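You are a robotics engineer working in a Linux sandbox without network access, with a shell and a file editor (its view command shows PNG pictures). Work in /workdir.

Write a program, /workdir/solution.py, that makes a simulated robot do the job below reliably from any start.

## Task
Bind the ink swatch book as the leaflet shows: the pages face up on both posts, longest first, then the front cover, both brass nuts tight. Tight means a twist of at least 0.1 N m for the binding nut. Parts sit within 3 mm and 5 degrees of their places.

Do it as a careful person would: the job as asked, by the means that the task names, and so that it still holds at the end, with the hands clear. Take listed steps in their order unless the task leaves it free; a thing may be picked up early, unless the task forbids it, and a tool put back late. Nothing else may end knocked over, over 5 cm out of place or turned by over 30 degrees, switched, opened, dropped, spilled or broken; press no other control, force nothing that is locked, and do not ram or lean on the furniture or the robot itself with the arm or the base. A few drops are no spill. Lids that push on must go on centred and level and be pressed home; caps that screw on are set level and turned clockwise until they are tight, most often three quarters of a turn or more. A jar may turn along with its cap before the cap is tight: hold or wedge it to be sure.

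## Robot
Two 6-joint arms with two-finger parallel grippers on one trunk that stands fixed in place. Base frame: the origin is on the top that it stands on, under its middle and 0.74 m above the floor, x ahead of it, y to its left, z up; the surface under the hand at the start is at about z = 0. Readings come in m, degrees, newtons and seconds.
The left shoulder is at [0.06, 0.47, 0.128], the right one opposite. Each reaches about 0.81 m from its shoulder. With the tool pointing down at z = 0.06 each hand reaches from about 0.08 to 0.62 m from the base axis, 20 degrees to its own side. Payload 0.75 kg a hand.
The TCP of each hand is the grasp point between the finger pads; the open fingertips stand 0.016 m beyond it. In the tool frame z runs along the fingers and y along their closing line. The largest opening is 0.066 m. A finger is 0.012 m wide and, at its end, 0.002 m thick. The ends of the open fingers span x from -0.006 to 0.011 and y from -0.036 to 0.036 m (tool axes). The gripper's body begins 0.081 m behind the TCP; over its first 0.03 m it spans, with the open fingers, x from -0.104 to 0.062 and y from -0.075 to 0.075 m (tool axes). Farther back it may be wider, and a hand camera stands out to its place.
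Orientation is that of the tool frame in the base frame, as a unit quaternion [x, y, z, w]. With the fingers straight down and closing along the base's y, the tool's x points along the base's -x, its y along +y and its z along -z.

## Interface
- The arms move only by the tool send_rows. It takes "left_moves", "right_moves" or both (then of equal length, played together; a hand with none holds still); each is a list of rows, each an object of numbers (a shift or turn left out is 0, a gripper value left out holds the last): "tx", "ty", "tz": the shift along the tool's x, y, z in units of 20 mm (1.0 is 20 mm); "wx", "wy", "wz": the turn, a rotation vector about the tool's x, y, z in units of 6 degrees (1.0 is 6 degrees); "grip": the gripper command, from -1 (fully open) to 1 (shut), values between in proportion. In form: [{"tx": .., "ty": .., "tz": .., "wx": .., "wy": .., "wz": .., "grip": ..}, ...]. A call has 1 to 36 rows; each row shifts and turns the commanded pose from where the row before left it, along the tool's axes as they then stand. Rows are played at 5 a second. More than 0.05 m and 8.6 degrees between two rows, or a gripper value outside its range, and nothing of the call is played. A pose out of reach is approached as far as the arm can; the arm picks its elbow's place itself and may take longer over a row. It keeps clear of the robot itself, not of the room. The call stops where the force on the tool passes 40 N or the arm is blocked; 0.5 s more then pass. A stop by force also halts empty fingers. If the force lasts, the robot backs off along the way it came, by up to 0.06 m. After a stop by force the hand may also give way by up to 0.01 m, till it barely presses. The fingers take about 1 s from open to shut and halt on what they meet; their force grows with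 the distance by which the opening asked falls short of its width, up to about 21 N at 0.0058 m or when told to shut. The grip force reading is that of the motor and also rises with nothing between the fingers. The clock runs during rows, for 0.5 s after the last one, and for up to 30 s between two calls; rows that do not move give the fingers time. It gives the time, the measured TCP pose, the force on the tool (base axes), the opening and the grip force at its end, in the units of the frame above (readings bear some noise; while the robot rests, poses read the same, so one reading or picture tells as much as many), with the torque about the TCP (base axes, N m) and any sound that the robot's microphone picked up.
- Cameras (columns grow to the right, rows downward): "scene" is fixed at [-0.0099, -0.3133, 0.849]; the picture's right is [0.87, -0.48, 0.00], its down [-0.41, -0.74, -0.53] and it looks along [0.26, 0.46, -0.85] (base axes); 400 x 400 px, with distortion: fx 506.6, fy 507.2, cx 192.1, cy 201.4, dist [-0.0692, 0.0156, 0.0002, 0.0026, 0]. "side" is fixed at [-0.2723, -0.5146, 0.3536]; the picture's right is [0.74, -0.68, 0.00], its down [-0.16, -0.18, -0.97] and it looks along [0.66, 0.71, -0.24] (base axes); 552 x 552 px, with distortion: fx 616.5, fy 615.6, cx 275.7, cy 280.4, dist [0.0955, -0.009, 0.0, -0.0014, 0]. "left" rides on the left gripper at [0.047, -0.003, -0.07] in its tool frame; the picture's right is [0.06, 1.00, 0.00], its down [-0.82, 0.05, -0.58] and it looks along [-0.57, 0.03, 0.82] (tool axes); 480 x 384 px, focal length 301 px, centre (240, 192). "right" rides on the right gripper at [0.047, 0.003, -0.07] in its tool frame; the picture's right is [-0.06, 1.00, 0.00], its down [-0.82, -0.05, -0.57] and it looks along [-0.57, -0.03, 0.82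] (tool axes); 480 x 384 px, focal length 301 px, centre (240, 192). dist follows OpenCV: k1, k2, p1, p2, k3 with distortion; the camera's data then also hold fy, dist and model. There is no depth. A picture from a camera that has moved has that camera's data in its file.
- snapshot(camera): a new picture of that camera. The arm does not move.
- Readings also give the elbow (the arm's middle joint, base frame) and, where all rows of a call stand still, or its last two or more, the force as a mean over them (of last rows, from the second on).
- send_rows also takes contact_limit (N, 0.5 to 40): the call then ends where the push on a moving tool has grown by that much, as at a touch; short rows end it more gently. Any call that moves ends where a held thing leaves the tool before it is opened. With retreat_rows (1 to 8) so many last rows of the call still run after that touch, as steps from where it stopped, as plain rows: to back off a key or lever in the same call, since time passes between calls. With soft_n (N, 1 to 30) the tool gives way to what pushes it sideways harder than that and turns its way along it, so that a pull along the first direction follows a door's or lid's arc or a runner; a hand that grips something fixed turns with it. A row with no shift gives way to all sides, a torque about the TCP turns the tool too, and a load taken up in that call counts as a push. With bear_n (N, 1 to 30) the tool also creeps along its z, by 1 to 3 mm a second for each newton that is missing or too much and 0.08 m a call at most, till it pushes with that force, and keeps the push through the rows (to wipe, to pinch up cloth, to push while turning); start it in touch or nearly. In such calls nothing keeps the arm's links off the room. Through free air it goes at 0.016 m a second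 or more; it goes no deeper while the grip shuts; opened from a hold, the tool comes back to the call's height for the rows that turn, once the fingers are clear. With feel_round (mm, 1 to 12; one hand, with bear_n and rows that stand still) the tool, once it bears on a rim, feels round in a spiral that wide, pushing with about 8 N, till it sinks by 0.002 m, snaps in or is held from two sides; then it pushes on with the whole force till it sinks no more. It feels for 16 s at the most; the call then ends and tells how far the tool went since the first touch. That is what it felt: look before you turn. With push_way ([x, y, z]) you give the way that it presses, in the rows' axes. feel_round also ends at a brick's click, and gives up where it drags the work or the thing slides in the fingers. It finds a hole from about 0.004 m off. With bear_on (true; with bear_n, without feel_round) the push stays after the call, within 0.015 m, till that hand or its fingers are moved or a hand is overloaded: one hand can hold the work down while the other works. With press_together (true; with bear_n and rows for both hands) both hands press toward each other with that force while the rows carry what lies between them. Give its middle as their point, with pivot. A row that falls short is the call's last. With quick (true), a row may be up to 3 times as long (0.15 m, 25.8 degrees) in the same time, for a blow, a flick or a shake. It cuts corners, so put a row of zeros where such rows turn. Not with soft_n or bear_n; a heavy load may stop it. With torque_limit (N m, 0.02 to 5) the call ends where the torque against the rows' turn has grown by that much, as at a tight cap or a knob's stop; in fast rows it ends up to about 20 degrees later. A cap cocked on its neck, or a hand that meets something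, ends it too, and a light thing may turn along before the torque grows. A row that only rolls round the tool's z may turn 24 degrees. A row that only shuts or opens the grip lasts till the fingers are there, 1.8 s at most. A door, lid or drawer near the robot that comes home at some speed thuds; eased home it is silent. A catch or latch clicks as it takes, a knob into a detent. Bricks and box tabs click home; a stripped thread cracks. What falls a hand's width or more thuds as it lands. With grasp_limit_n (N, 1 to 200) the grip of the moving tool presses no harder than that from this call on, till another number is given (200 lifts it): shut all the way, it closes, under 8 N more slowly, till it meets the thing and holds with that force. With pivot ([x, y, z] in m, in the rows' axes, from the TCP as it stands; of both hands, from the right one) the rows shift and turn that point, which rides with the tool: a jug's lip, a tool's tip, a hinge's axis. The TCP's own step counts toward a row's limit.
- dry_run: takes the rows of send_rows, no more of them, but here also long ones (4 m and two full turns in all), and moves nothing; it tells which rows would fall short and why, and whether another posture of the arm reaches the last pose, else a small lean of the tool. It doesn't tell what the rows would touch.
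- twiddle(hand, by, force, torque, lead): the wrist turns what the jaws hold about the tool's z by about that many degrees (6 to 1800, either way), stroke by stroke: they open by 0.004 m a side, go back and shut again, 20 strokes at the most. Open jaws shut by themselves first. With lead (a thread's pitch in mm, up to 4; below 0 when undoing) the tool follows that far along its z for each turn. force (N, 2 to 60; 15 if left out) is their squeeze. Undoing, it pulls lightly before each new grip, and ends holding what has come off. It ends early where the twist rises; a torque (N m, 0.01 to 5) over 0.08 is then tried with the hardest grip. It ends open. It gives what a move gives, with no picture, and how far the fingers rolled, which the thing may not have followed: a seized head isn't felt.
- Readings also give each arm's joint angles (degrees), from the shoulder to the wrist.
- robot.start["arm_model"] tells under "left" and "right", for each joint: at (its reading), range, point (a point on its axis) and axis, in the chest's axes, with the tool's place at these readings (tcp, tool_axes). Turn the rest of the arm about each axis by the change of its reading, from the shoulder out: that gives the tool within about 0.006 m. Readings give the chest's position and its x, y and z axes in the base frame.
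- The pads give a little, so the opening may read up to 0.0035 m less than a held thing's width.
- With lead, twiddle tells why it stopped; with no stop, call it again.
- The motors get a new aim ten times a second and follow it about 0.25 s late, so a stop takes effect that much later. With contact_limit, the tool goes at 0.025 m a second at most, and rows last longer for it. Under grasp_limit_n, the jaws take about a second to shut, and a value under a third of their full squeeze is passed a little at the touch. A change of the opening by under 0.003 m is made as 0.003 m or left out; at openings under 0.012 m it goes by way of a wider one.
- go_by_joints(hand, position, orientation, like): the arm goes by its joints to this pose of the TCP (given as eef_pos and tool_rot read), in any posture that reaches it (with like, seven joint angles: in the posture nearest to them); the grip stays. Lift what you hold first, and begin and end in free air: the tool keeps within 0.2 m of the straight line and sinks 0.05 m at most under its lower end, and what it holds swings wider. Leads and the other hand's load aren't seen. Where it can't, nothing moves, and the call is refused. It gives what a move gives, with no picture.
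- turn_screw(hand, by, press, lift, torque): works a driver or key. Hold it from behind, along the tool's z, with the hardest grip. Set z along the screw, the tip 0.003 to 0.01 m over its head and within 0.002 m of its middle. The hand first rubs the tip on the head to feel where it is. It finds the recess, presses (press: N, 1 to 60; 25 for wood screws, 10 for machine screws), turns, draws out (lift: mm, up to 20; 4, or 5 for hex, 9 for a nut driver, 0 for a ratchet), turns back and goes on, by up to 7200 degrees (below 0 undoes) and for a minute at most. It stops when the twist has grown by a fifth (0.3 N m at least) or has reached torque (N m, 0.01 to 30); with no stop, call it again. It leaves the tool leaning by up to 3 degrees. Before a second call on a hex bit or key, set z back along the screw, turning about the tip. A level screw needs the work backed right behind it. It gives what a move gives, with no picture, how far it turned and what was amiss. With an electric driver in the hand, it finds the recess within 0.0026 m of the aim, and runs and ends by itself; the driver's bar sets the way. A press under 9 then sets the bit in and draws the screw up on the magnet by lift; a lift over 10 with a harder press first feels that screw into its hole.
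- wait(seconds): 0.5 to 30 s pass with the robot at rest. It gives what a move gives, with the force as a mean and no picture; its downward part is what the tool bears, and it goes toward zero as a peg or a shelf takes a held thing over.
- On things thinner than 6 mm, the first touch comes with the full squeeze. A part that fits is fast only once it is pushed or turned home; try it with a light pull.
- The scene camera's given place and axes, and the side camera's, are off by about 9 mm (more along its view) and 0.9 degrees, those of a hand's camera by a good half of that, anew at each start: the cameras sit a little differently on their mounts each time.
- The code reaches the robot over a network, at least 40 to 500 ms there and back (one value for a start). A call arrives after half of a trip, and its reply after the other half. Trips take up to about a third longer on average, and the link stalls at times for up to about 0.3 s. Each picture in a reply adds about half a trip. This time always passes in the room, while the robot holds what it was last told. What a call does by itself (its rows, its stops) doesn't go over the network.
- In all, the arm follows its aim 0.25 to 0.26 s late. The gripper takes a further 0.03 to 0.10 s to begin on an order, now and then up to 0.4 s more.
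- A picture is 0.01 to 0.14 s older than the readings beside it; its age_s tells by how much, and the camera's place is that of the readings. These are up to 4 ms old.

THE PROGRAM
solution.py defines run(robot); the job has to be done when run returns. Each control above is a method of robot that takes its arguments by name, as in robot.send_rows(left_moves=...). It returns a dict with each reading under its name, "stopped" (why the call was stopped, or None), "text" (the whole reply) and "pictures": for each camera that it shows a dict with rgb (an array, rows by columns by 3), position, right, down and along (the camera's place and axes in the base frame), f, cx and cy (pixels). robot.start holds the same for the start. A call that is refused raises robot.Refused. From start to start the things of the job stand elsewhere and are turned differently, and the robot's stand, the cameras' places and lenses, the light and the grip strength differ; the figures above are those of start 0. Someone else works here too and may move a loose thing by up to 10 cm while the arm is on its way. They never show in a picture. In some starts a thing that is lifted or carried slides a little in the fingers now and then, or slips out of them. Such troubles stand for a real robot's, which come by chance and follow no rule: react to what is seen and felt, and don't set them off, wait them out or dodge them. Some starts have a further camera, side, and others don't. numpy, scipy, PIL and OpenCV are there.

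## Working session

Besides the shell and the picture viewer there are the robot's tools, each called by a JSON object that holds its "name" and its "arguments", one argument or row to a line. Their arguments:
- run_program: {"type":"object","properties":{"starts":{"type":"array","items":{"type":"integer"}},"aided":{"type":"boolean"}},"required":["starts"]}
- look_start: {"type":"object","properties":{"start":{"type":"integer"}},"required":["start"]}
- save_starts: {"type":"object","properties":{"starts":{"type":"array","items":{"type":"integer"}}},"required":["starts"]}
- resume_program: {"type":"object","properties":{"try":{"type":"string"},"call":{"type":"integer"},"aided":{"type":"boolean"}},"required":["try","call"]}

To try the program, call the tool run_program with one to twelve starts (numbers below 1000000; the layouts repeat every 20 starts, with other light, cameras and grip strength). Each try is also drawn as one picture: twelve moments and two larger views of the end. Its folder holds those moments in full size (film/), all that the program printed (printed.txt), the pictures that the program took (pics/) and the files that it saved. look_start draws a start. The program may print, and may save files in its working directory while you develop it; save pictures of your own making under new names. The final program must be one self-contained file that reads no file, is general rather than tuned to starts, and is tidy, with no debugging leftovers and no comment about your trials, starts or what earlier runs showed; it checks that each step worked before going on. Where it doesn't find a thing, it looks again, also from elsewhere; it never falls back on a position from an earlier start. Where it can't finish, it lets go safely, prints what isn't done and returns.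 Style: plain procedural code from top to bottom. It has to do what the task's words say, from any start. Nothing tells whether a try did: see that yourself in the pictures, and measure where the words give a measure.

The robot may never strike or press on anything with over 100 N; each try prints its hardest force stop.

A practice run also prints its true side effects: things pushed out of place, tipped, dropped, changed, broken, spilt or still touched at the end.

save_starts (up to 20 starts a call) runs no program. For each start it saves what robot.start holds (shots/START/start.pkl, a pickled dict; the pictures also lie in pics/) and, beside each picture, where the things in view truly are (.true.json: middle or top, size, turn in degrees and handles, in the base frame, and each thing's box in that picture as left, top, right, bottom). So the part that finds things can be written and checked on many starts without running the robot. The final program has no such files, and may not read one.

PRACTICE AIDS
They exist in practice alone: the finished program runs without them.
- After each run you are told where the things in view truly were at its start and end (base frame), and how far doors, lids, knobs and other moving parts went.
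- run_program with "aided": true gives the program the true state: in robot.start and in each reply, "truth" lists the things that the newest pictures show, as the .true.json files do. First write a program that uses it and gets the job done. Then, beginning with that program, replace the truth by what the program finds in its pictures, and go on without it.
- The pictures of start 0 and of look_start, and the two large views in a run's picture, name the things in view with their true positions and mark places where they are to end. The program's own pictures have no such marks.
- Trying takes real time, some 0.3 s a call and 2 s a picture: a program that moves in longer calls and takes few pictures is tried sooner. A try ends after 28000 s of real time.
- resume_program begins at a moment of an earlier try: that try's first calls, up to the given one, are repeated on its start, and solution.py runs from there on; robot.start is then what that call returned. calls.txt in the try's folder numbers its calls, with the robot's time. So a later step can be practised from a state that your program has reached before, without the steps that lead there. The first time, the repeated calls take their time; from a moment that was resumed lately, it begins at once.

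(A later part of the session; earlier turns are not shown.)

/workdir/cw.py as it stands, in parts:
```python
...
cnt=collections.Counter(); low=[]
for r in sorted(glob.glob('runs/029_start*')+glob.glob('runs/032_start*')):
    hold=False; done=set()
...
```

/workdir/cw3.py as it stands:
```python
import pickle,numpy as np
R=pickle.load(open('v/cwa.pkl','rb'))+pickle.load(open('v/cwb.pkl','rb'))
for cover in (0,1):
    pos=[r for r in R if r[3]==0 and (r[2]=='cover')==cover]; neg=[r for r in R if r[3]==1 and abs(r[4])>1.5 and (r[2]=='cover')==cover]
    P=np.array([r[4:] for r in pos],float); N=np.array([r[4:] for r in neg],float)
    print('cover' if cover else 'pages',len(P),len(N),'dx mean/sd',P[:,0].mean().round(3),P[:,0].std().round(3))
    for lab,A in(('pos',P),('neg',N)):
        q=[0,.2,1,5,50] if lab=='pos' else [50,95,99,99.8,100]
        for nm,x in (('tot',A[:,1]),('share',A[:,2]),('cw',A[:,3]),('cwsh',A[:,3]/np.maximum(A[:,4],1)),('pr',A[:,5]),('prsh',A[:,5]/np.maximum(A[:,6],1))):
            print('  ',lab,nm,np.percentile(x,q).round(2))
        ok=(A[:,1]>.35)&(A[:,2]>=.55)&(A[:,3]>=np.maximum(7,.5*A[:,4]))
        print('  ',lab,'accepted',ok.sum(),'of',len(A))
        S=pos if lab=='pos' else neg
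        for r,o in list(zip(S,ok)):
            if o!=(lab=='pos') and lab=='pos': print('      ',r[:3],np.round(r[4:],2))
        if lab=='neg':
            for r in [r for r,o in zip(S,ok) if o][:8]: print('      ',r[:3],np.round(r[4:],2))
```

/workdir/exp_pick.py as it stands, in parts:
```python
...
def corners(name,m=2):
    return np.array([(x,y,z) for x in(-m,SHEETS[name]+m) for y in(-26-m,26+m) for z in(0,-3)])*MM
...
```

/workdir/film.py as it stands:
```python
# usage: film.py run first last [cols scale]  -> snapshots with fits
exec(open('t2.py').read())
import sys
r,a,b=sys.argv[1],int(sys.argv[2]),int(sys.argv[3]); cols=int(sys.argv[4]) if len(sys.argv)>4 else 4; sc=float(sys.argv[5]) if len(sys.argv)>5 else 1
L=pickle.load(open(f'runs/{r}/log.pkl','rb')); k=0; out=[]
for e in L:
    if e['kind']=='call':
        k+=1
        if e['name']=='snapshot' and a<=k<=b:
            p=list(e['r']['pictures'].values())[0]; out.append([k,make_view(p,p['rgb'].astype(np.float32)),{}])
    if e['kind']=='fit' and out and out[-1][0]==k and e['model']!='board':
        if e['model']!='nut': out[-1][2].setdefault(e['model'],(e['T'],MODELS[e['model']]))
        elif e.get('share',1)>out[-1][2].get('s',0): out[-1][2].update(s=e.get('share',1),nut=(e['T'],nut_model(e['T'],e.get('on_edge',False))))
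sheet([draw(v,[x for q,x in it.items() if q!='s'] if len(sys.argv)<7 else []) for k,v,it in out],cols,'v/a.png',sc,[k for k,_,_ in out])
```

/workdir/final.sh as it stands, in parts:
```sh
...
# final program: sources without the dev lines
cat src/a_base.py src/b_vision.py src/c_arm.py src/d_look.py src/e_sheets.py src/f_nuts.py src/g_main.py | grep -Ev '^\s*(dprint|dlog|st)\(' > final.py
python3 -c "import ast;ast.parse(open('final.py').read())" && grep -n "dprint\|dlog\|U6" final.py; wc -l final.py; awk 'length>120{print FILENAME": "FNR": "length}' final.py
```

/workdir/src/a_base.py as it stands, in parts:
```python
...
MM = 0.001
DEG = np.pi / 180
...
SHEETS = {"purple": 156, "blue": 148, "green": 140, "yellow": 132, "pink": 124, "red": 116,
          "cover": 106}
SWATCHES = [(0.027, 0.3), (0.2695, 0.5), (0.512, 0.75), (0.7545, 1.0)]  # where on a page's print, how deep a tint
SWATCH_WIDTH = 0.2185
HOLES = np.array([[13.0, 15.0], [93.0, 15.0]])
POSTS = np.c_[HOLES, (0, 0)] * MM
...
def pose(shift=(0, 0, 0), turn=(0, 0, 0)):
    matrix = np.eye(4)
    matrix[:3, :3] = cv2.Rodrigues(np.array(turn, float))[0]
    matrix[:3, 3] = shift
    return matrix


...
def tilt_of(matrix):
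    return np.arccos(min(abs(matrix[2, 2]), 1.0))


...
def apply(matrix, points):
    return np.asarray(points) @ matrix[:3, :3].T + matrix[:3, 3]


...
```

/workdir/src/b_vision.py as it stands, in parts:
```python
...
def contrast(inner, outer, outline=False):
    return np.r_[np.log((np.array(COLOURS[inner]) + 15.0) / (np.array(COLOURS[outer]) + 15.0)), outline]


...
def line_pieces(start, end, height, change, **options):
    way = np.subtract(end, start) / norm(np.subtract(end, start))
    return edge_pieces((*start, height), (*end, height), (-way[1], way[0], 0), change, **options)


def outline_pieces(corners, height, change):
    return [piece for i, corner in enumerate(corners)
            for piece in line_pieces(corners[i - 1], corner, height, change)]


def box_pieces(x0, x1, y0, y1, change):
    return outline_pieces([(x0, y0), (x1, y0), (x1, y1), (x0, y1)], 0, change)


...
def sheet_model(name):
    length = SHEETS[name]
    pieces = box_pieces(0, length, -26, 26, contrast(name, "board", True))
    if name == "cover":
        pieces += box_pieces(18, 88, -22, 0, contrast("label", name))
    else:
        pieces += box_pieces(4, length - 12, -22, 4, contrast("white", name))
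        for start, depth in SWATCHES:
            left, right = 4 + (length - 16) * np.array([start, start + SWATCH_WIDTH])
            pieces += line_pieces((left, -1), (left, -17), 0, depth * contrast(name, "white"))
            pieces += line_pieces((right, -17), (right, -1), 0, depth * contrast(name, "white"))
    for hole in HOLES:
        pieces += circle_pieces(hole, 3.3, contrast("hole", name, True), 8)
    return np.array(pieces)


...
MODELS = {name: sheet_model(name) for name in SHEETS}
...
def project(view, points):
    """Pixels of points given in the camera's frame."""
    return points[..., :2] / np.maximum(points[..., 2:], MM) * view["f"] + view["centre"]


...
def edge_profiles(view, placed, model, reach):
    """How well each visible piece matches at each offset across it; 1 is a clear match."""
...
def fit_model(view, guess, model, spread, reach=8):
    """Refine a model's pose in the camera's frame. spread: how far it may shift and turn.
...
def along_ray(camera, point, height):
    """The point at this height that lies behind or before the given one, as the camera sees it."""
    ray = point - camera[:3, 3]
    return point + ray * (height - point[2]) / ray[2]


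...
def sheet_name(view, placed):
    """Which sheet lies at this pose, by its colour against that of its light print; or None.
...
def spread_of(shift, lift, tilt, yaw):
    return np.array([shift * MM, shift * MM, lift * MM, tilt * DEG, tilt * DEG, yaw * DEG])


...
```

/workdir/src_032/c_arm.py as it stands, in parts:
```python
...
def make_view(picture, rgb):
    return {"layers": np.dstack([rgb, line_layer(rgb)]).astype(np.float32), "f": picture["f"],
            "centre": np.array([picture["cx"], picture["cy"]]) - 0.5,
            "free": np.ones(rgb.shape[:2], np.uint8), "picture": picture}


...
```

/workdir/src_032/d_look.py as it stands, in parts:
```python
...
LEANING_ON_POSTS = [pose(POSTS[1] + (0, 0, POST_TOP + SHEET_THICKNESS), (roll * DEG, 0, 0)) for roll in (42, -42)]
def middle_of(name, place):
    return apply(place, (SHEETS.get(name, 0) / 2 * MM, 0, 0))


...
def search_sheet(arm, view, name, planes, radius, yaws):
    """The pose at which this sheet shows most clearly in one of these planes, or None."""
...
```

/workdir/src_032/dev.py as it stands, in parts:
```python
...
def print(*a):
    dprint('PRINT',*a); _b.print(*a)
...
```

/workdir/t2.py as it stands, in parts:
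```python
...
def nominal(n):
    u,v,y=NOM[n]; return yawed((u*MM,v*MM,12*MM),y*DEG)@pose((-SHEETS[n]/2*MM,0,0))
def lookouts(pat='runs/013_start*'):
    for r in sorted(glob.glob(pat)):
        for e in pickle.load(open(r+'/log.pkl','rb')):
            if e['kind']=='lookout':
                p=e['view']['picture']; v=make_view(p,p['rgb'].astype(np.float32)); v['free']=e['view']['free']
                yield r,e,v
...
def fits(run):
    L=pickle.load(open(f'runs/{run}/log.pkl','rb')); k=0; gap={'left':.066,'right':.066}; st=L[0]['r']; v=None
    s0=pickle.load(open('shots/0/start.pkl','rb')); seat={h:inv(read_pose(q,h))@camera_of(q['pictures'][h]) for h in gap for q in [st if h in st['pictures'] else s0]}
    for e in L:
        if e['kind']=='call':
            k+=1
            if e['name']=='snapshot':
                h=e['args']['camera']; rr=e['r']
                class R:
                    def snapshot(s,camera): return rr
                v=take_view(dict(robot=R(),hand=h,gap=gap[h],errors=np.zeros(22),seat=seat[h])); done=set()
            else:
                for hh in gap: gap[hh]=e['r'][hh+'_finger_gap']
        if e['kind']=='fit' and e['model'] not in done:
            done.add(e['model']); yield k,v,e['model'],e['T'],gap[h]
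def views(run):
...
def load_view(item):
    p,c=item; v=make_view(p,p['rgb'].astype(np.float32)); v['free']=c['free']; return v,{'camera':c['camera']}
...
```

View /workdir/v/a.png

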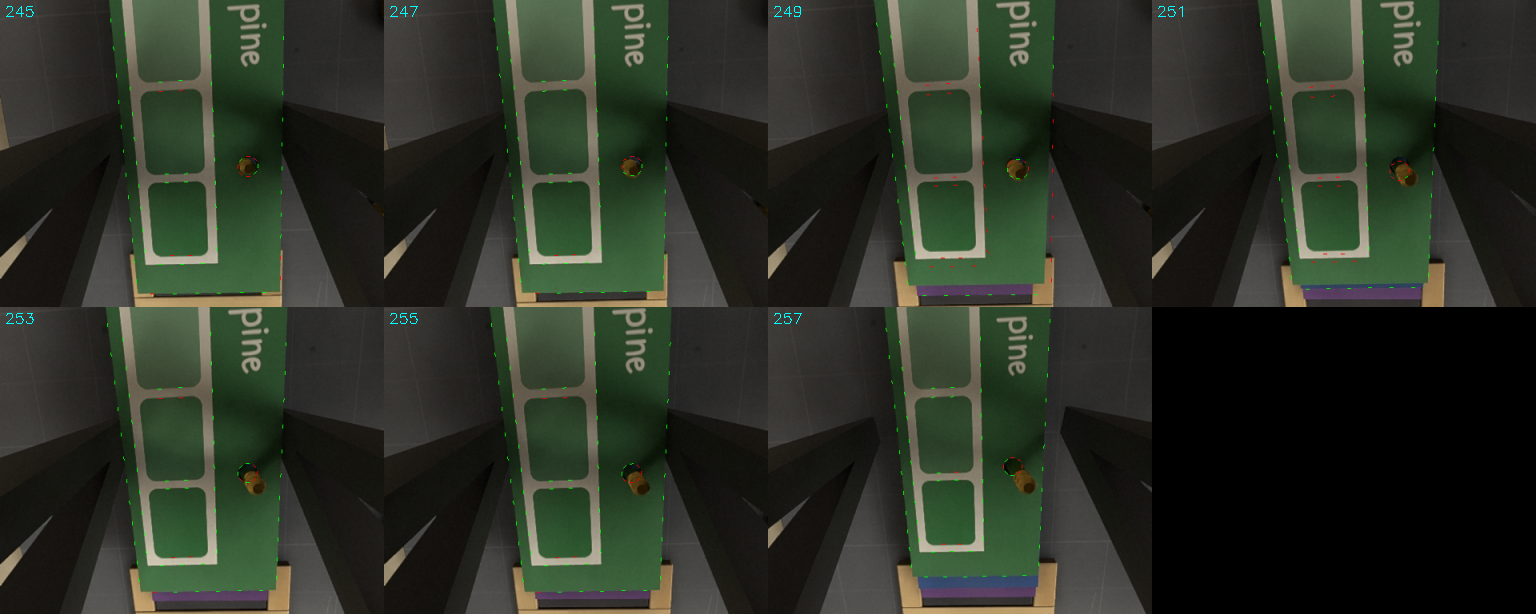

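```bash
cd /workdir && cat > cw4.py <<'E'
exec(open('t2.py').read())
import sys,re,collections
res=collections.defaultdict(list)
for r in sorted(glob.glob('runs/032_start*')):
    L=pickle.load(open(r+'/log.pkl','rb')); k=0; done=set()
    for e in L:
        if e['kind']=='call':
            k+=1
            if e['name']=='snapshot': p=list(e['r']['pictures'].values())[0]
        if e['kind']=='view': free=e['free']
        if e['kind']=='fit' and e['model'] in SHEETS and e['model']!='cover' and k not in done and k%3==0:
            done.add(k); n=e['model']; T=e['T']
            if apply(T,(.06,0,0))[2]>.15: continue
            v=make_view(p,p['rgb'].astype(np.float32)); v['free']=free
            M=MODELS[n]; sw=(abs(M[:,6])>.9*MM)&(M[:,12]==0)&(M[:,0]>5*MM)&(M[:,0]<(SHEETS[n]-13)*MM)
            G,pc,m=fit_model(v,T,M[~sw],spread_of(3,3,3,3),4)
            if m.mean()<.88: continue
            seen,mid,ac,off,mt=edge_profiles(v,G,M[sw],4)
            for s,mi,a,row in zip(seen,mid,ac,mt):
                i=row.argmax()
                if 0<i<len(row)-1 and row[i]>.2:
                    o=off[i]+.25*(row[i-1]-row[i+1])/(row[i-1]-2*row[i]+row[i+1])
                    ppm=(project(v,apply(G,s[:3]+(MM,0,0)))-mi)@a
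                    res[n,round((s[0]/MM-4)/(SHEETS[n]-16),3)].append((o/ppm/(SHEETS[n]-16),row[i]))
for n in list(SHEETS)[:6]:
    print(n,' '.join(f'{q+np.median(np.array(v)[:,0]):.4f}({len(v)},{np.median(np.array(v)[:,1]):.1f})' for (m,q),v in sorted(res.items()) if m==n))
E
python3 cw4.py
```

```text
purple 0.0254(86,2.0) 0.2463(102,2.3) 0.2696(114,1.9) 0.4892(162,2.2) 0.5112(162,2.2) 0.7309(162,1.9) 0.7532(134,2.2) 0.9747(76,2.1)
blue 0.0253(82,1.8) 0.2472(110,2.1) 0.2690(112,1.8) 0.4886(170,2.0) 0.5119(170,1.9) 0.7313(170,1.4) 0.7536(170,1.7) 0.9732(88,1.6)
green 0.0260(12,1.7) 0.2468(89,1.9) 0.2687(113,1.4) 0.4887(134,1.8) 0.5110(134,1.9) 0.7315(134,1.7) 0.7533(134,1.9) 0.9758(122,1.9)
yellow 0.0247(106,1.2) 0.2464(106,1.2) 0.2698(106,1.2) 0.4897(106,1.1) 0.5116(106,1.3) 0.7309(106,1.0) 0.7529(106,1.2) 0.9752(6,1.2)
pink 0.0237(52,2.7) 0.2461(68,2.8) 0.2686(70,2.4) 0.4878(70,2.4) 0.5105(70,2.5) 0.7318(70,2.2) 0.7538(70,2.4) 0.9754(24,2.6)
red 0.0245(46,1.6) 0.2466(46,1.8) 0.2692(46,1.7) 0.4899(46,1.6) 0.5122(46,1.8) 0.7327(46,1.6) 0.7531(46,1.6) 0.9743(8,1.5)
```

```bash
cd /workdir && python3 - <<'E'
s=open('src/a_base.py').read()
i=s.index('SWATCHES = '); j=s.index('HOLES = np.array')
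s=s[:i]+'''# A page's swatches: where each begins and ends along the print, and how deep its tint is.
SWATCHES = [(0.025, 0.2465, 0.4), (0.269, 0.489, 0.6), (0.511, 0.731, 0.8), (0.7535, 0.975, 1.0)]
'''+s[j:]
open('src/a_base.py','w').write(s)
s=open('src/b_vision.py').read()
s=s.replace('''        for start, depth in SWATCHES:
            left, right = 4 + (length - 16) * np.array([start, start + SWATCH_WIDTH])
''','''        for *ends, depth in SWATCHES:
            left, right = 4 + (length - 16) * np.array(ends)
''')
open('src/b_vision.py','w').write(s)
E
(OMP_NUM_THREADS=1 python3 cw2.py 'runs/029_start*' v/cwa.pkl & OMP_NUM_THREADS=1 python3 cw2.py 'runs/032_start*' v/cwb.pkl; wait); python3 cw3.py; awk -F'[][]' '$2>=315 && $2<=326' runs/032_start112/dev.txt | cut -c1-140 | uniq | head -30;  awk -F'[][]' '$2>=291 && $2<=305' runs/032_start113/dev.txt | cut -c1-140 | uniq | head -50
```

```text
pages 2092 659 dx mean/sd 0.013 0.14
   pos tot [0.29 0.43 0.47 0.53 0.61]
   pos share [0.29 0.76 0.8  0.84 0.93]
   pos cw [ 7.   15.18 20.   22.   29.  ]
   pos cwsh [0.2  0.7  0.74 0.8  0.91]
   pos pr [ 0.   10.18 12.   13.   17.  ]
   pos prsh [0.   0.71 0.88 1.   1.  ]
   pos accepted 2088 of 2092
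       ('029_start106', 137, 'blue') [-0.    0.48  0.69  7.   29.    0.   17.  ]
       ('029_start106', 141, 'blue') [ 0.21  0.29  0.29  9.   46.    2.   22.  ]
       ('032_start122', 249, 'green') [-0.    0.31  0.57 11.   25.    0.   13.  ]
       ('032_start122', 251, 'green') [ 0.    0.37  0.68  7.   25.    0.   13.  ]
   neg tot [0.36 0.5  0.54 0.58 0.58]
   neg share [0.58 0.75 0.84 0.87 0.89]
   neg cw [ 4.   15.   19.   21.68 23.  ]
   neg cwsh [0.14 0.52 0.7  0.82 0.87]
   neg pr [ 0. 13. 16. 17. 19.]
   neg prsh [0.   0.89 1.   1.   1.  ]
   neg accepted 52 of 659
       ('029_start100', 42, 'purple') [-34.     0.48   0.82  15.    23.    12.    17.  ]
       ('029_start100', 48, 'purple') [-34.     0.49   0.83  15.    23.    12.    17.  ]
       ('029_start101', 36, 'purple') [-34.02   0.5    0.82  19.    23.    15.    17.  ]
       ('029_start101', 42, 'purple') [-34.     0.48   0.8   18.    23.    16.    17.  ]
       ('029_start101', 60, 'purple') [-34.03   0.49   0.83  20.    23.    16.    17.  ]
       ('029_start101', 276, 'red') [24.28  0.37  0.63 13.   25.   13.   13.  ]
       ('029_start103', 45, 'purple') [-34.02   0.53   0.84  16.    23.    12.    17.  ]
       ('029_start103', 228, 'pink') [26.22  0.42  0.71 13.   25.   13.   13.  ]
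cover 327 106 dx mean/sd 0.0 0.003
   pos tot [0.43 0.44 0.46 0.47 0.57]
   pos share [0.65 0.67 0.69 0.74 0.85]
   pos cw [ 6.    6.65  7.26 10.   14.  ]
   pos cwsh [0.43 0.46 0.5  0.62 0.86]
   pos pr [0.   0.65 2.   2.   4.  ]
   pos prsh [0.   0.33 0.69 1.   1.  ]
   pos accepted 325 of 327
       ('029_start107', 318, 'cover') [-0.    0.5   0.69  9.   19.    4.    4.  ]
       ('032_start118', 336, 'cover') [-0.    0.45  0.7   6.   14.    2.    2.  ]
   neg tot [0.32 0.44 0.49 0.49 0.49]
   neg share [0.49 0.64 0.68 0.7  0.7 ]
   neg cw [3. 6. 7. 7. 7.]
   neg cwsh [0.14 0.29 0.37 0.37 0.38]
   neg pr [0. 2. 2. 2. 2.]
   neg prsh [0. 1. 1. 1. 1.]
   neg accepted 0 of 106
[315]   seated True [ 0.11  0.97 21.29  0.11  0.8  21.81] 0.021 0.45579439713015174
[315] ===== cover right 0 34
[322]    score 0.34
[322]     see cover 22 0.37 4 19 [-1.2   1.59  0.77 -2.83  3.33 -1.77]
[322]     see cover 23 0.39 5 19 [-1.21  1.77  1.05 -3.02  3.84 -2.01]
[322]     see cover 22 0.4 9 16 [-0.44 -0.26 -1.1  23.61  0.94 -0.52]
[322]     see cover 25 0.47 5 14 [-1.13 -2.52  1.04 12.58  0.37 -0.36]
[322]     see cover 19 0.31 6 19 [ -0.3    0.73  -3.7  -11.26   3.8   -1.6 ]
[322]     see cover 18 0.38 5 14 [  9.22   3.19   0.69 -13.5    0.65  -0.16]
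[322]    score 0.33
[322]     see cover 20 0.27 2 28 [-1.48  0.08  1.82 -0.09  0.84 -0.35]
[322]     see cover 27 0.36 7 28 [-3.28  1.99  4.41 -1.66 -0.26  0.32]
[322]     see cover 18 0.24 2 28 [-1.72 -2.38  0.26 19.23 -2.86 -1.31]
[322]     see cover 31 0.42 2 28 [-2.88 -4.35  5.83 19.88  1.61 -1.21]
[322]     see cover 21 0.28 5 28 [ -1.5   -0.27  -4.39 -16.79  -1.7    0.82]
[322]     see cover 22 0.3 5 28 [ -2.39   0.05  -3.42 -14.96   1.75  -0.61]
[322]    score 0.3
[322]     see cover 24 0.32 14 28 [3.73 1.11 9.99 2.93 8.71 0.06]
[322]     see cover 25 0.34 16 28 [ 5.95  7.04  3.03  2.52  7.05 -0.28]
[322]     see cover 21 0.28 12 28 [ 2.91  3.23  4.18  8.66  5.82 -0.89]
[322]     see cover 15 0.2 6 28 [ 4.72  8.33  1.38 19.11  1.7  -1.84]
[322]     see cover 11 0.15 6 28 [  4.56   4.09  -0.9  -20.69   2.62  -6.31]
[322]     see cover 15 0.2 8 28 [  5.23   2.88   6.17 -14.64   5.28   0.11]
[322]    score 0.29
[322]     see cover 23 0.33 4 25 [-3.72  0.58  1.86 -2.32 -2.24  1.47]
[322]     see cover 24 0.34 2 25 [-3.78 -4.03 -2.19  5.73 -2.75  2.01]
[322]     see cover 34 0.46 2 28 [ 2.23 -3.63  7.17 20.07  1.48 -1.1 ]
[322]     see cover 31 0.42 1 27 [-5.41 -2.93  8.38 19.89  3.41 -2.68]
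[322]     see cover 22 0.31 3 25 [ -2.68  -0.74  -4.14 -13.15  -1.36   0.82]
[322]     see cover 24 0.34 3 25 [ -2.98  -0.27  -3.14 -12.51  -0.26   0.34]
[291]   seated True [ 0.78  0.04 21.06  0.78 -0.01 21.56] 0.021 1.137488917953091
[291] ===== cover left 0 17
[294]    score 0.27
[294]     see cover 13 0.18 4 28 [-1.24  4.85 -3.65  0.65 -0.84 -0.78]
[294]     see cover 23 0.32 8 27 [ 2.52  1.83  8.11 -8.83  5.64  1.05]
[294]     see cover 12 0.16 6 28 [-0.1   0.88  0.62 19.61 -0.87 -0.06]
[294]     see cover 13 0.18 5 28 [-0.38  6.57  1.48 16.51 -1.28 -1.99]
[294]     see cover 16 0.22 7 28 [ -1.24   2.66  -4.82 -15.15  -0.07  -1.26]
[294]     see cover 16 0.22 5 26 [  2.03   5.63   1.87 -13.27   0.    -1.99]
[294]    score 0.27
[294]     see cover 36 0.55 5 22 [  0.83  -0.82  -7.14   9.25 -10.89   0.02]
[294]     see cover 36 0.55 5 22 [  0.85  -0.8   -7.21   9.4  -10.9    0.03]
[294]     see cover 29 0.44 9 22 [ 0.47 -1.94 -1.89 18.32 -6.41  0.72]
[294]     see cover 37 0.56 5 22 [  0.92  -0.74  -7.42   9.65 -11.02   0.02]
[294]     see cover 16 0.24 6 22 [ -0.68  -2.51  -2.   -17.69  -3.85   0.82]
[294]     see cover 19 0.29 4 22 [  0.2   -4.16  -6.18 -22.12 -11.85  -3.39]
[294]    score 0.27
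[294]     see cover 16 0.24 6 23 [-0.72  2.02 -2.13 -0.43 -2.47 -0.93]
[294]     see cover 15 0.22 6 22 [-2.16  5.04 -4.33 -2.57 -5.6   0.08]
[294]     see cover 14 0.2 8 25 [ 0.98 -1.15  5.77 22.18  9.08  0.84]
[294]     see cover 17 0.26 8 22 [ 1.36 -0.99  1.22 21.81  0.18  3.55]
[294]     see cover 12 0.18 5 22 [  3.04   0.26   2.11 -18.44   4.88   2.05]
[294]     see cover 17 0.25 7 22 [ -1.5    0.73   4.94 -16.67   4.33   2.35]
[294]    score 0.26
[294]     see cover 33 0.56 3 19 [ -4.19  -0.78  -6.86  10.64 -11.08   0.12]
[294]     see cover 33 0.56 3 19 [ -4.19  -0.77  -6.86  10.6  -11.09   0.11]
[294]     see cover 33 0.56 3 19 [ -4.19  -0.78  -6.86  10.66 -11.08   0.12]
[294]     see cover 37 0.56 5 22 [ -8.83  -0.46  -8.2   10.14 -11.56  -0.1 ]
[294]     see cover 15 0.28 6 15 [  0.12  -2.36  -1.04 -18.2   -5.17   0.16]
[294]     see cover 19 0.32 5 19 [ -3.2   -3.42  -6.85 -19.15  -8.99  -2.19]
[297]    score 0.44
[297]     see cover 41 0.55 15 28 [ 0.96 -5.18 -2.52  1.79 -3.98  6.88]
[297]     see cover 43 0.58 15 28 [ 5.2   3.22  2.46  1.75  1.01 -1.81]
[297]     see cover 25 0.34 8 28 [ 0.12 -6.56 -3.32 18.21 -0.9   4.62]
[297]     see cover 29 0.39 8 28 [-2.02  8.17  6.13 18.1   3.47 -5.43]
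[297]     see cover 30 0.44 15 28 [ -2.44   5.46   4.48 -10.75   2.34  -3.68]
[297]     see cover 40 0.56 14 28 [ 6.12 10.53  7.81 -4.45  2.61 -3.46]
[297] FOUND cover [ 3.2  27.43 52.51] -0.6410738291089015 43.77544997427297
[297] ===== cover left 0 45
[300]    score 0.31
[300]     see cover 28 0.38 5 28 [-0.93  4.8   3.95 -3.14  1.85 -1.54]
[300]     see cover 31 0.42 4 28 [-0.74  3.17  2.78 -2.72 -0.78  1.5 ]
[300]     see cover 22 0.3 9 28 [-0.93  0.68 -0.22 17.57  0.66 -0.33]
[300]     see cover 21 0.28 8 28 [-0.75  1.31  0.25 17.71 -0.47  0.71]
[300]     see cover 37 0.5 7 28 [ -1.02  -2.87  -3.67 -16.19  -2.44   2.33]
[300]     see cover 37 0.5 7 28 [ -1.02  -2.87  -3.67 -16.18  -2.45   2.34]
[300]    score 0.31
[300]     see cover 32 0.54 7 19 [-3.02  4.93  4.61 -2.56  0.92 -0.37]
[300]     see cover 32 0.54 7 19 [-3.04  4.9   4.59 -2.55  0.89 -0.33]
[300]     see cover 17 0.29 4 17 [-3.31  1.26  1.02 18.74 -2.15  3.65]
```

```bash
cd /workdir && grep -h "FOUND cover" runs/029_start*/dev.txt runs/032_start*/dev.txt | awk '{print $1,$4,$5,$6,$7,$8,$9}' | cut -c1-80; ls -d runs/03[01]* | tr '\n' ' '
```

```text
[63] [ 28.65 160.58 11.64] -0.0031038141071188315 0.634845134108662
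[75] [ 28.55 158.71 17.84] 0.2889863968641623 2.731601872607765
[78] [ 29.99 159.78 12.89] -0.3484804736304685 2.1870761020391694
[66] [ 29.63 159.84 13.85] -0.03642682799959045 1.2706914209487898
[83] [ 29.12 159.63 13.82] -0.45332341974631946 2.678938093167839
[84] [ 30.19 160.33 13.42] -0.20903384794362287 2.5494002089857517
[68] [ 27.43 160.46 17.06] 0.6424281145510343 2.5151912174265285
[79] [ 29.22 160.18 14.03] -0.003936220915480137 1.235357428935063
[325] [ 27.7 159.12 19.05] 1.468406917964273 3.591819571102728
[73] [ 29.17 160.89 12.89] 0.15903687547416745 0.5829337996174639
[88] [ 29.41 159.19 17.51] 0.266198256774085 2.4334496316870258
[67] [ 29.6 159.12 14.18] 0.2861751413496408 0.8894071709978075
[74] [ 28.9 158.58 24.06] 0.6158324741991791 5.546116689392108
[21] [235.11 109.6 5.73] 2.910042214677877 10.181899359745287 
[324] [ 29.14 159.91 12.29] -0.17292169890223372 1.7197536161372644
[19] [-0.43 1.69 11.83] -2.462374738635656 20.21900986045759 
[297] [ 3.2 27.43 52.51] -0.6410738291089015 43.77544997427297
[303] [ 29.16 159.72 12.77] 0.05146985451061558 0.5929098650195468
[21] [ 29.08 160.08 11.68] -0.17496841910165412 0.5101593344045948
[19] [ 29.38 160.35 10.25] -0.08901317048621209 0.6568920970345555
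[21] [ 28.56 159.86 13.9 ] -0.13444846489433449
[20] [ 28.41 159.26 17.57] 0.4275072209246426 3.0876582500561374
[21] [ 28.15 158.61 19.82] 0.13967127705296364 3.9082326355654704
[21] [ 28.81 158.83 16.06] 0.3391650244637204 2.2261276214489505
[20] [ 28.24 159.08 14.18] 0.06149102693685303 1.8253393033047736
[20] [ 27.98 158.87 16.06] 0.3106112922179529 2.4098635695826536
[20] [ 28.25 159.68 15.13] 0.11509685561919372 1.5795732021637665
[20] [ 28.87 160.12 12.81] -0.10983510163012473 0.6836582203000461
runs/030_start0 runs/030_start2 runs/030_start3 runs/030_start4 runs/030_start5 runs/030_start7 runs/031_start1 runs/031_start2 runs/031_start3 runs/031_start5 
```

```bash
cd /workdir && cat > cw5.py <<'E'
exec(open('t2.py').read())
import sys,re
rows=[]
for r in sorted(sum((glob.glob(g) for g in sys.argv[2:]),[])):
    sees=[]
    for l in open(r+'/dev.txt'):
        m=re.match(r'\[(\d+)\] +see (\w+) (.*)',l)
        if m and m[2]!='nut': w=m[3].split(); sees.append((int(w[0]),float(w[1]),int(w[2]),int(w[3])))
    L=pickle.load(open(r+'/log.pkl','rb')); k=0; i=0; v=None
    for e in L:
        if e['kind']=='call':
            k+=1
            if e['name']=='snapshot': p=list(e['r']['pictures'].values())[0]; v=None; done=set()
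        if e['kind']=='view': free=e['free']; cam=e['camera']
        if e['kind']=='fit' and e['model'] in SHEETS:
            n,T=e['model'],e['T']; a,sh,c,lc=sees[i]; i+=1
            key=(n,tuple(np.round(T[:3,3]/.002)))
            if sh>=.55 and c>=max(7,.5*lc) and a>25 and key not in done:
                done.add(key)
                if v is None: v=make_view(p,p['rgb'].astype(np.float32)); v['free']=free
                g,pc,m=fit_model(v,T,MODELS[n],spread_of(1,1,1,1),4)
                if sheet_name(v,g) not in (n,None): continue
                cw=abs(pc[:,6])>.5*MM; pr=pc[:,12]==0
                P=cam@g
                rows.append((r[5:],k,n,m.sum()/len(MODELS[n]),m.mean(),m[cw].sum(),cw.sum(),m[pr].sum(),pr.sum(),tilt_of(P)/DEG,P[2,3]/MM,sheet_name(v,g)==n))
pickle.dump(rows,open(sys.argv[1],'wb'))
E
python3 - <<'E'
s=open('/workdir/src/b_vision.py').read()
s=s.replace('''def outline_pieces(corners, height, change):
    return [piece for i, corner in enumerate(corners)
            for piece in line_pieces(corners[i - 1], corner, height, change)]


def box_pieces(x0, x1, y0, y1, change):
    return outline_pieces([(x0, y0), (x1, y0), (x1, y1), (x0, y1)], 0, change)
''','''def outline_pieces(corners, height, change, **options):
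    return [piece for i, corner in enumerate(corners)
            for piece in line_pieces(corners[i - 1], corner, height, change, **options)]


def box_pieces(x0, x1, y0, y1, change, **options):
    return outline_pieces([(x0, y0), (x1, y0), (x1, y1), (x0, y1)], 0, change, **options)
''').replace('contrast("label", name))','contrast("label", name), step=4.0)')
open('/workdir/src/b_vision.py','w').write(s)
s=open('/workdir/src/a_base.py').read()
s=s.replace('''def outline_pieces(corners, height, change):
    return [piece for i, corner in enumerate(corners)
            for piece in line_pieces(corners[i - 1], corner, height, change)]


def box_pieces(x0, x1, y0, y1, change):
    return outline_pieces([(x0, y0), (x1, y0), (x1, y1), (x0, y1)], 0, change)
''','XXX')
print('XXX' in s)
E
grep -n "step=4.0\|\*\*options" src/b_vision.py
(OMP_NUM_THREADS=1 python3 cw5.py v/cwa.pkl 'runs/029_start*' 'runs/030_start*' & OMP_NUM_THREADS=1 python3 cw5.py v/cwb.pkl 'runs/032_start*' 'runs/031_start*'; wait)
cat > cw6.py <<'E'
import pickle,numpy as np
R=pickle.load(open('v/cwa.pkl','rb'))+pickle.load(open('v/cwb.pkl','rb'))
for cover in (0,1):
    S=[r for r in R if (r[2]=='cover')==cover]; A=np.array([r[3:] for r in S],float)
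    ps=A[:,4]/np.maximum(A[:,5],1); print(len(S),np.histogram(ps,np.arange(0,1.11,.1))[0])
    for r,q in sorted(zip(S,ps),key=lambda x:x[1]):
        if q<.8: print('   ',r[:3],round(q,2),np.round(np.array(r[3:],float),2).tolist())
E
python3 cw6.py | head -90
```

```text
False
20:def line_pieces(start, end, height, change, **options):
22:    return edge_pieces((*start, height), (*end, height), (-way[1], way[0], 0), change, **options)
25:def outline_pieces(corners, height, change, **options):
27:            for piece in line_pieces(corners[i - 1], corner, height, change, **options)]
30:def box_pieces(x0, x1, y0, y1, change, **options):
31:    return outline_pieces([(x0, y0), (x1, y0), (x1, y1), (x0, y1)], 0, change, **options)
44:        pieces += box_pieces(18, 88, -22, 0, contrast("label", name), step=4.0)
3422 [   1    0    2    7    6    7   23   16   49  185 3126]
    ('031_start3', 69, 'purple') 0.07 [0.34, 0.45, 10.0, 29.0, 3.0, 45.0, 41.43, 15.66, 1.0]
    ('030_start2', 81, 'purple') 0.24 [0.4, 0.46, 15.0, 41.0, 12.0, 49.0, 0.47, 8.24, 0.0]
    ('030_start0', 231, 'yellow') 0.26 [0.41, 0.53, 15.0, 37.0, 9.0, 34.0, 24.82, 30.99, 1.0]
    ('032_start122', 249, 'green') 0.32 [0.31, 0.57, 11.0, 25.0, 10.0, 31.0, 1.9, 26.81, 1.0]
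    ('031_start3', 49, 'purple') 0.36 [0.55, 0.55, 16.0, 46.0, 20.0, 56.0, 41.8, 4.12, 1.0]
    ('032_start122', 249, 'green') 0.39 [0.29, 0.54, 10.0, 25.0, 12.0, 31.0, 2.07, 27.18, 1.0]
    ('031_start1', 50, 'purple') 0.39 [0.48, 0.48, 17.0, 46.0, 22.0, 56.0, 43.8, 7.38, 1.0]
    ('031_start1', 115, 'purple') 0.39 [0.5, 0.5, 18.0, 46.0, 22.0, 56.0, 43.76, 8.41, 1.0]
    ('031_start3', 64, 'purple') 0.39 [0.57, 0.57, 18.0, 46.0, 22.0, 56.0, 41.81, 4.78, 1.0]
    ('032_start122', 251, 'green') 0.39 [0.29, 0.52, 9.0, 25.0, 13.0, 33.0, 1.4, 22.03, 1.0]
    ('031_start3', 49, 'purple') 0.41 [0.57, 0.57, 20.0, 46.0, 23.0, 56.0, 45.15, 6.56, 1.0]
    ('030_start3', 119, 'blue') 0.42 [0.3, 0.51, 8.0, 25.0, 14.0, 33.0, 9.87, 22.31, 1.0]
    ('030_start3', 108, 'blue') 0.44 [0.31, 0.55, 8.0, 25.0, 14.0, 32.0, 10.73, 22.81, 1.0]
    ('030_start3', 108, 'blue') 0.44 [0.31, 0.56, 9.0, 25.0, 14.0, 32.0, 12.2, 24.47, 1.0]
    ('030_start3', 119, 'blue') 0.44 [0.3, 0.53, 8.0, 25.0, 14.0, 32.0, 7.47, 20.1, 1.0]
    ('030_start3', 119, 'blue') 0.45 [0.27, 0.5, 8.0, 25.0, 14.0, 31.0, 5.56, 18.93, 1.0]
    ('032_start119', 77, 'blue') 0.51 [0.41, 0.56, 13.0, 34.0, 21.0, 41.0, 0.84, 12.99, 1.0]
    ('032_start120', 22, 'pink') 0.57 [0.55, 0.72, 17.0, 31.0, 20.0, 35.0, 1.76, 16.05, 1.0]
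    ('030_start3', 122, 'blue') 0.57 [0.41, 0.55, 13.0, 34.0, 23.0, 40.0, 35.99, 20.16, 1.0]
    ('030_start3', 201, 'green') 0.58 [0.5, 0.62, 17.0, 35.0, 25.0, 43.0, 28.74, 22.11, 1.0]
    ('032_start120', 239, 'pink') 0.58 [0.76, 0.76, 30.0, 46.0, 28.0, 48.0, 0.37, 12.0, 1.0]
    ('030_start3', 108, 'blue') 0.59 [0.26, 0.63, 8.0, 21.0, 13.0, 22.0, 5.99, 8.77, 1.0]
    ('032_start120', 241, 'pink') 0.6 [0.68, 0.77, 25.0, 37.0, 27.0, 45.0, 0.5, 11.39, 1.0]
    ('032_start115', 21, 'pink') 0.6 [0.76, 0.76, 21.0, 46.0, 29.0, 48.0, 2.6, 13.12, 1.0]
    ('030_start3', 119, 'blue') 0.61 [0.3, 0.52, 10.0, 25.0, 20.0, 33.0, 14.76, 5.95, 1.0]
    ('032_start120', 244, 'pink') 0.61 [0.65, 0.78, 24.0, 35.0, 25.0, 41.0, 0.47, 11.48, 1.0]
    ('032_start115', 85, 'purple') 0.62 [0.45, 0.73, 9.0, 27.0, 24.0, 39.0, 1.5, 26.56, 1.0]
    ('032_start118', 23, 'purple') 0.62 [0.7, 0.71, 30.0, 44.0, 35.0, 56.0, 20.56, 12.4, 1.0]
    ('032_start118', 23, 'pink') 0.62 [0.68, 0.68, 16.0, 46.0, 30.0, 48.0, 5.89, 17.76, 1.0]
    ('030_start5', 78, 'purple') 0.64 [0.48, 0.73, 22.0, 27.0, 25.0, 39.0, 37.89, 26.25, 1.0]
    ('031_start5', 77, 'purple') 0.64 [0.5, 0.75, 21.0, 27.0, 25.0, 39.0, 36.93, 25.81, 1.0]
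    ('030_start5', 70, 'purple') 0.67 [0.29, 0.7, 9.0, 21.0, 14.0, 21.0, 11.74, -7.72, 0.0]
    ('031_start2', 66, 'purple') 0.68 [0.57, 0.6, 16.0, 46.0, 38.0, 56.0, 40.32, 3.28, 1.0]
    ('029_start109', 270, 'pink') 0.68 [0.68, 0.82, 27.0, 35.0, 28.0, 41.0, 0.43, 12.45, 1.0]
    ('032_start118', 234, 'pink') 0.69 [0.57, 0.75, 24.0, 32.0, 27.0, 39.0, 0.8, 12.42, 1.0]
    ('030_start5', 72, 'purple') 0.7 [0.66, 0.68, 16.0, 45.0, 39.0, 56.0, 31.15, 15.4, 1.0]
    ('031_start2', 66, 'purple') 0.7 [0.58, 0.61, 17.0, 46.0, 39.0, 56.0, 40.4, 2.14, 1.0]
    ('031_start2', 88, 'purple') 0.7 [0.6, 0.62, 18.0, 46.0, 39.0, 56.0, 40.18, 2.05, 1.0]
    ('031_start2', 88, 'purple') 0.7 [0.6, 0.61, 18.0, 46.0, 39.0, 56.0, 42.48, 8.22, 1.0]
    ('031_start2', 100, 'purple') 0.7 [0.58, 0.62, 16.0, 46.0, 39.0, 56.0, 40.26, 2.01, 1.0]
    ('031_start2', 112, 'purple') 0.7 [0.57, 0.6, 16.0, 46.0, 39.0, 56.0, 40.45, 1.89, 1.0]
    ('031_start2', 124, 'purple') 0.7 [0.59, 0.63, 16.0, 46.0, 39.0, 56.0, 43.41, 19.71, 1.0]
    ('031_start2', 134, 'purple') 0.7 [0.61, 0.64, 18.0, 46.0, 39.0, 56.0, 40.23, 2.3, 1.0]
    ('031_start5', 72, 'purple') 0.7 [0.63, 0.65, 17.0, 45.0, 39.0, 56.0, 29.46, 13.24, 1.0]
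    ('031_start5', 72, 'purple') 0.7 [0.63, 0.65, 17.0, 45.0, 39.0, 56.0, 28.25, 11.33, 1.0]
    ('030_start5', 70, 'purple') 0.7 [0.26, 0.74, 8.0, 18.0, 14.0, 20.0, 8.81, 0.21, 0.0]
    ('030_start3', 199, 'green') 0.71 [0.65, 0.65, 19.0, 46.0, 37.0, 52.0, 25.95, 18.38, 1.0]
    ('031_start2', 146, 'purple') 0.71 [0.6, 0.61, 18.0, 46.0, 40.0, 56.0, 40.0, 3.37, 1.0]
    ('031_start2', 146, 'purple') 0.71 [0.59, 0.61, 18.0, 46.0, 40.0, 56.0, 40.33, 2.25, 1.0]
    ('030_start3', 108, 'blue') 0.73 [0.27, 0.64, 11.0, 21.0, 16.0, 22.0, 21.53, 6.26, 1.0]
    ('032_start112', 21, 'pink') 0.73 [0.71, 0.85, 27.0, 38.0, 27.0, 37.0, 1.27, 15.07, 1.0]
    ('032_start118', 229, 'pink') 0.73 [0.63, 0.75, 21.0, 35.0, 30.0, 41.0, 1.09, 12.79, 1.0]
    ('029_start111', 263, 'red') 0.74 [0.62, 0.78, 28.0, 32.0, 29.0, 39.0, 0.46, 11.41, 1.0]
    ('031_start2', 124, 'purple') 0.75 [0.62, 0.67, 22.0, 46.0, 42.0, 56.0, 43.85, 7.58, 1.0]
    ('032_start118', 231, 'pink') 0.75 [0.63, 0.78, 25.0, 35.0, 30.0, 40.0, 0.56, 12.08, 1.0]
    ('030_start2', 67, 'purple') 0.77 [0.67, 0.71, 23.0, 45.0, 43.0, 56.0, 39.31, 15.4, 1.0]
    ('030_start2', 87, 'purple') 0.77 [0.66, 0.68, 22.0, 46.0, 43.0, 56.0, 38.7, 15.47, 1.0]
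    ('030_start5', 66, 'purple') 0.78 [0.39, 0.91, 16.0, 21.0, 18.0, 23.0, 7.55, -0.2, 0.0]
    ('029_start111', 230, 'pink') 0.78 [0.56, 0.79, 29.0, 35.0, 29.0, 37.0, 0.7, 63.97, 1.0]
    ('030_start5', 70, 'purple') 0.79 [0.26, 0.84, 9.0, 15.0, 15.0, 19.0, 0.7, 11.81, 0.0]
    ('030_start3', 21, 'pink') 0.79 [0.6, 0.76, 20.0, 33.0, 27.0, 34.0, 2.49, 17.48, 1.0]
    ('030_start3', 21, 'pink') 0.79 [0.6, 0.76, 20.0, 33.0, 27.0, 34.0, 2.53, 17.59, 1.0]
441 [  5   4   1   0   0   1   0   0   7  14 409]
    ('029_start104', 21, 'cover') 0.0 [0.41, 0.41, 14.0, 34.0, 0.0, 44.0, 2.14, 2.19, 1.0]
    ('032_start113', 19, 'cover') 0.0 [0.31, 0.42, 14.0, 30.0, 0.0, 28.0, 20.3, 11.99, 1.0]
    ('030_start0', 21, 'cover') 0.02 [0.4, 0.42, 16.0, 33.0, 1.0, 44.0, 1.02, 0.07, 1.0]
    ('031_start5', 20, 'cover') 0.09 [0.45, 0.45, 17.0, 34.0, 4.0, 44.0, 8.44, 10.65, 1.0]
    ('031_start5', 20, 'cover') 0.09 [0.44, 0.44, 16.0, 34.0, 4.0, 44.0, 9.02, 11.67, 1.0]
    ('029_start104', 21, 'cover') 0.11 [0.47, 0.47, 19.0, 34.0, 5.0, 44.0, 10.89, 5.73, 1.0]
    ('032_start112', 21, 'cover') 0.11 [0.47, 0.47, 19.0, 34.0, 5.0, 44.0, 10.29, 5.83, 1.0]
    ('029_start104', 21, 'cover') 0.14 [0.47, 0.47, 18.0, 34.0, 6.0, 44.0, 29.05, 21.01, 1.0]
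    ('032_start113', 297, 'cover') 0.16 [0.46, 0.46, 14.0, 34.0, 7.0, 44.0, 43.95, 52.72, 1.0]
    ('032_start113', 297, 'cover') 0.23 [0.47, 0.47, 17.0, 34.0, 10.0, 44.0, 44.24, 43.12, 1.0]
    ('030_start4', 98, 'cover') 0.53 [0.46, 0.58, 12.0, 28.0, 17.0, 32.0, 1.37, 13.44, 1.0]
```

```bash
cd /workdir && cat > cw7.py <<'E'
import sys
src=open('t2.py').read()
if sys.argv[1]=='old': src=src.replace("src/{n}","src_032/{n}")
exec(src)
rows=[]; t0=time.time()
for r in sorted(glob.glob('runs/029_start*')+glob.glob('runs/032_start*')):
    V=views(r[5:]); ks=sorted({int(l[1:l.index(']')]) for l in open(r+'/dev.txt') if 'FOUND' in l and 'nut' not in l})
    for k in ks:
        v,arm=load_view(V[k]); c=arm['camera']
        spot=min((np.array([x,y,9])*MM for x,y in [(290,60),(80,90),(-130,60)]),key=lambda s:norm((s-along_ray(c,apply(c,(0,0,1)),.009))[:2]))
        planes=[pose(spot)]+(LEANING_ON_POSTS if norm(spot-POSTS[1])<.2 else [])
        for n in SHEETS:
            if norm(middle_of(n,nominal(n))-spot)>.15 and n!='cover': continue
            p=search_sheet(arm,v,n,planes,.14,np.arange(0,360,4)*DEG)
            rows.append((r[5:],k,n,None if p is None else np.r_[(middle_of(n,p)-middle_of(n,nominal(n)))/MM,tilt_of(p)/DEG]))
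print(sys.argv[1],time.time()-t0,len(rows))
pickle.dump(rows,open(f'v/{sys.argv[1]}.pkl','wb'))
E
(OMP_NUM_THREADS=1 python3 cw7.py old & OMP_NUM_THREADS=1 python3 cw7.py new; wait)
python3 - <<'E'
import pickle,numpy as np
np.set_printoptions(precision=1,suppress=True)
A,B=[pickle.load(open(f'/workdir/v/{x}.pkl','rb')) for x in('old','new')]
for nm,R in(('old',A),('new',B)):
    F=np.array([r[3] for r in R if r[3] is not None]); g=np.linalg.norm(F[:,:2],axis=1)<15
    print(nm,len(F),'near nominal',g.sum(),'sd',F[g].std(0),'max tilt',F[g,3].max())
for a,b in zip(A,B):
    if (a[3] is None)!=(b[3] is None) or (b[3] is not None and (np.linalg.norm(b[3][:2])>6 or b[3][3]>6)): print(a[:3],a[3],b[3])
E
```

```text
old 87.71869134902954 256
new 99.95865035057068 256
old 201 near nominal 193 sd [0.8 0.9 1.3 1.6] max tilt 20.419944940904628
new 195 near nominal 191 sd [0.8 0.9 1.5 0.9] max tilt 6.027638822310733
('029_start102', 78, 'cover') [ 1.  -0.5  2.5  2.2] [  0.9 -22.7   3.3   2.1]
('029_start104', 21, 'cover') [205.9 -47.2 -14.2  10.9] None
('029_start107', 21, 'cover') [209.8 -47.6 -11.1   1.1] None
('032_start112', 21, 'cover') [205.5 -47.7 -13.7  10.2] None
('032_start112', 324, 'cover') [ 0.1 -0.2  1.7  1.7] [  0.1 -23.1   5.3   5.1]
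('032_start113', 111, 'cover') [-220.9 -121.4    1.4    6.5] None
('032_start114', 21, 'cover') [ 0.1 -0.1 -0.3  0.5] [ -0.3 -22.7   1.8   2.8]
('032_start115', 19, 'cover') [ 0.4  0.3 -1.2  0.7] [ -0.1 -22.6   2.3   2.3]
('032_start118', 21, 'cover') [-1.  -1.3  4.3  3.9] [-2.1 -2.1  9.3  6. ]
('032_start119', 77, 'blue') [0.4 4.3 1.  0.8] None
('032_start122', 22, 'cover') [205.4 -46.6 -14.9  10.1] None
```

```bash
cd /workdir && python3 film.py 032_start120 239 250 3 1
```

```text
(no output)
```

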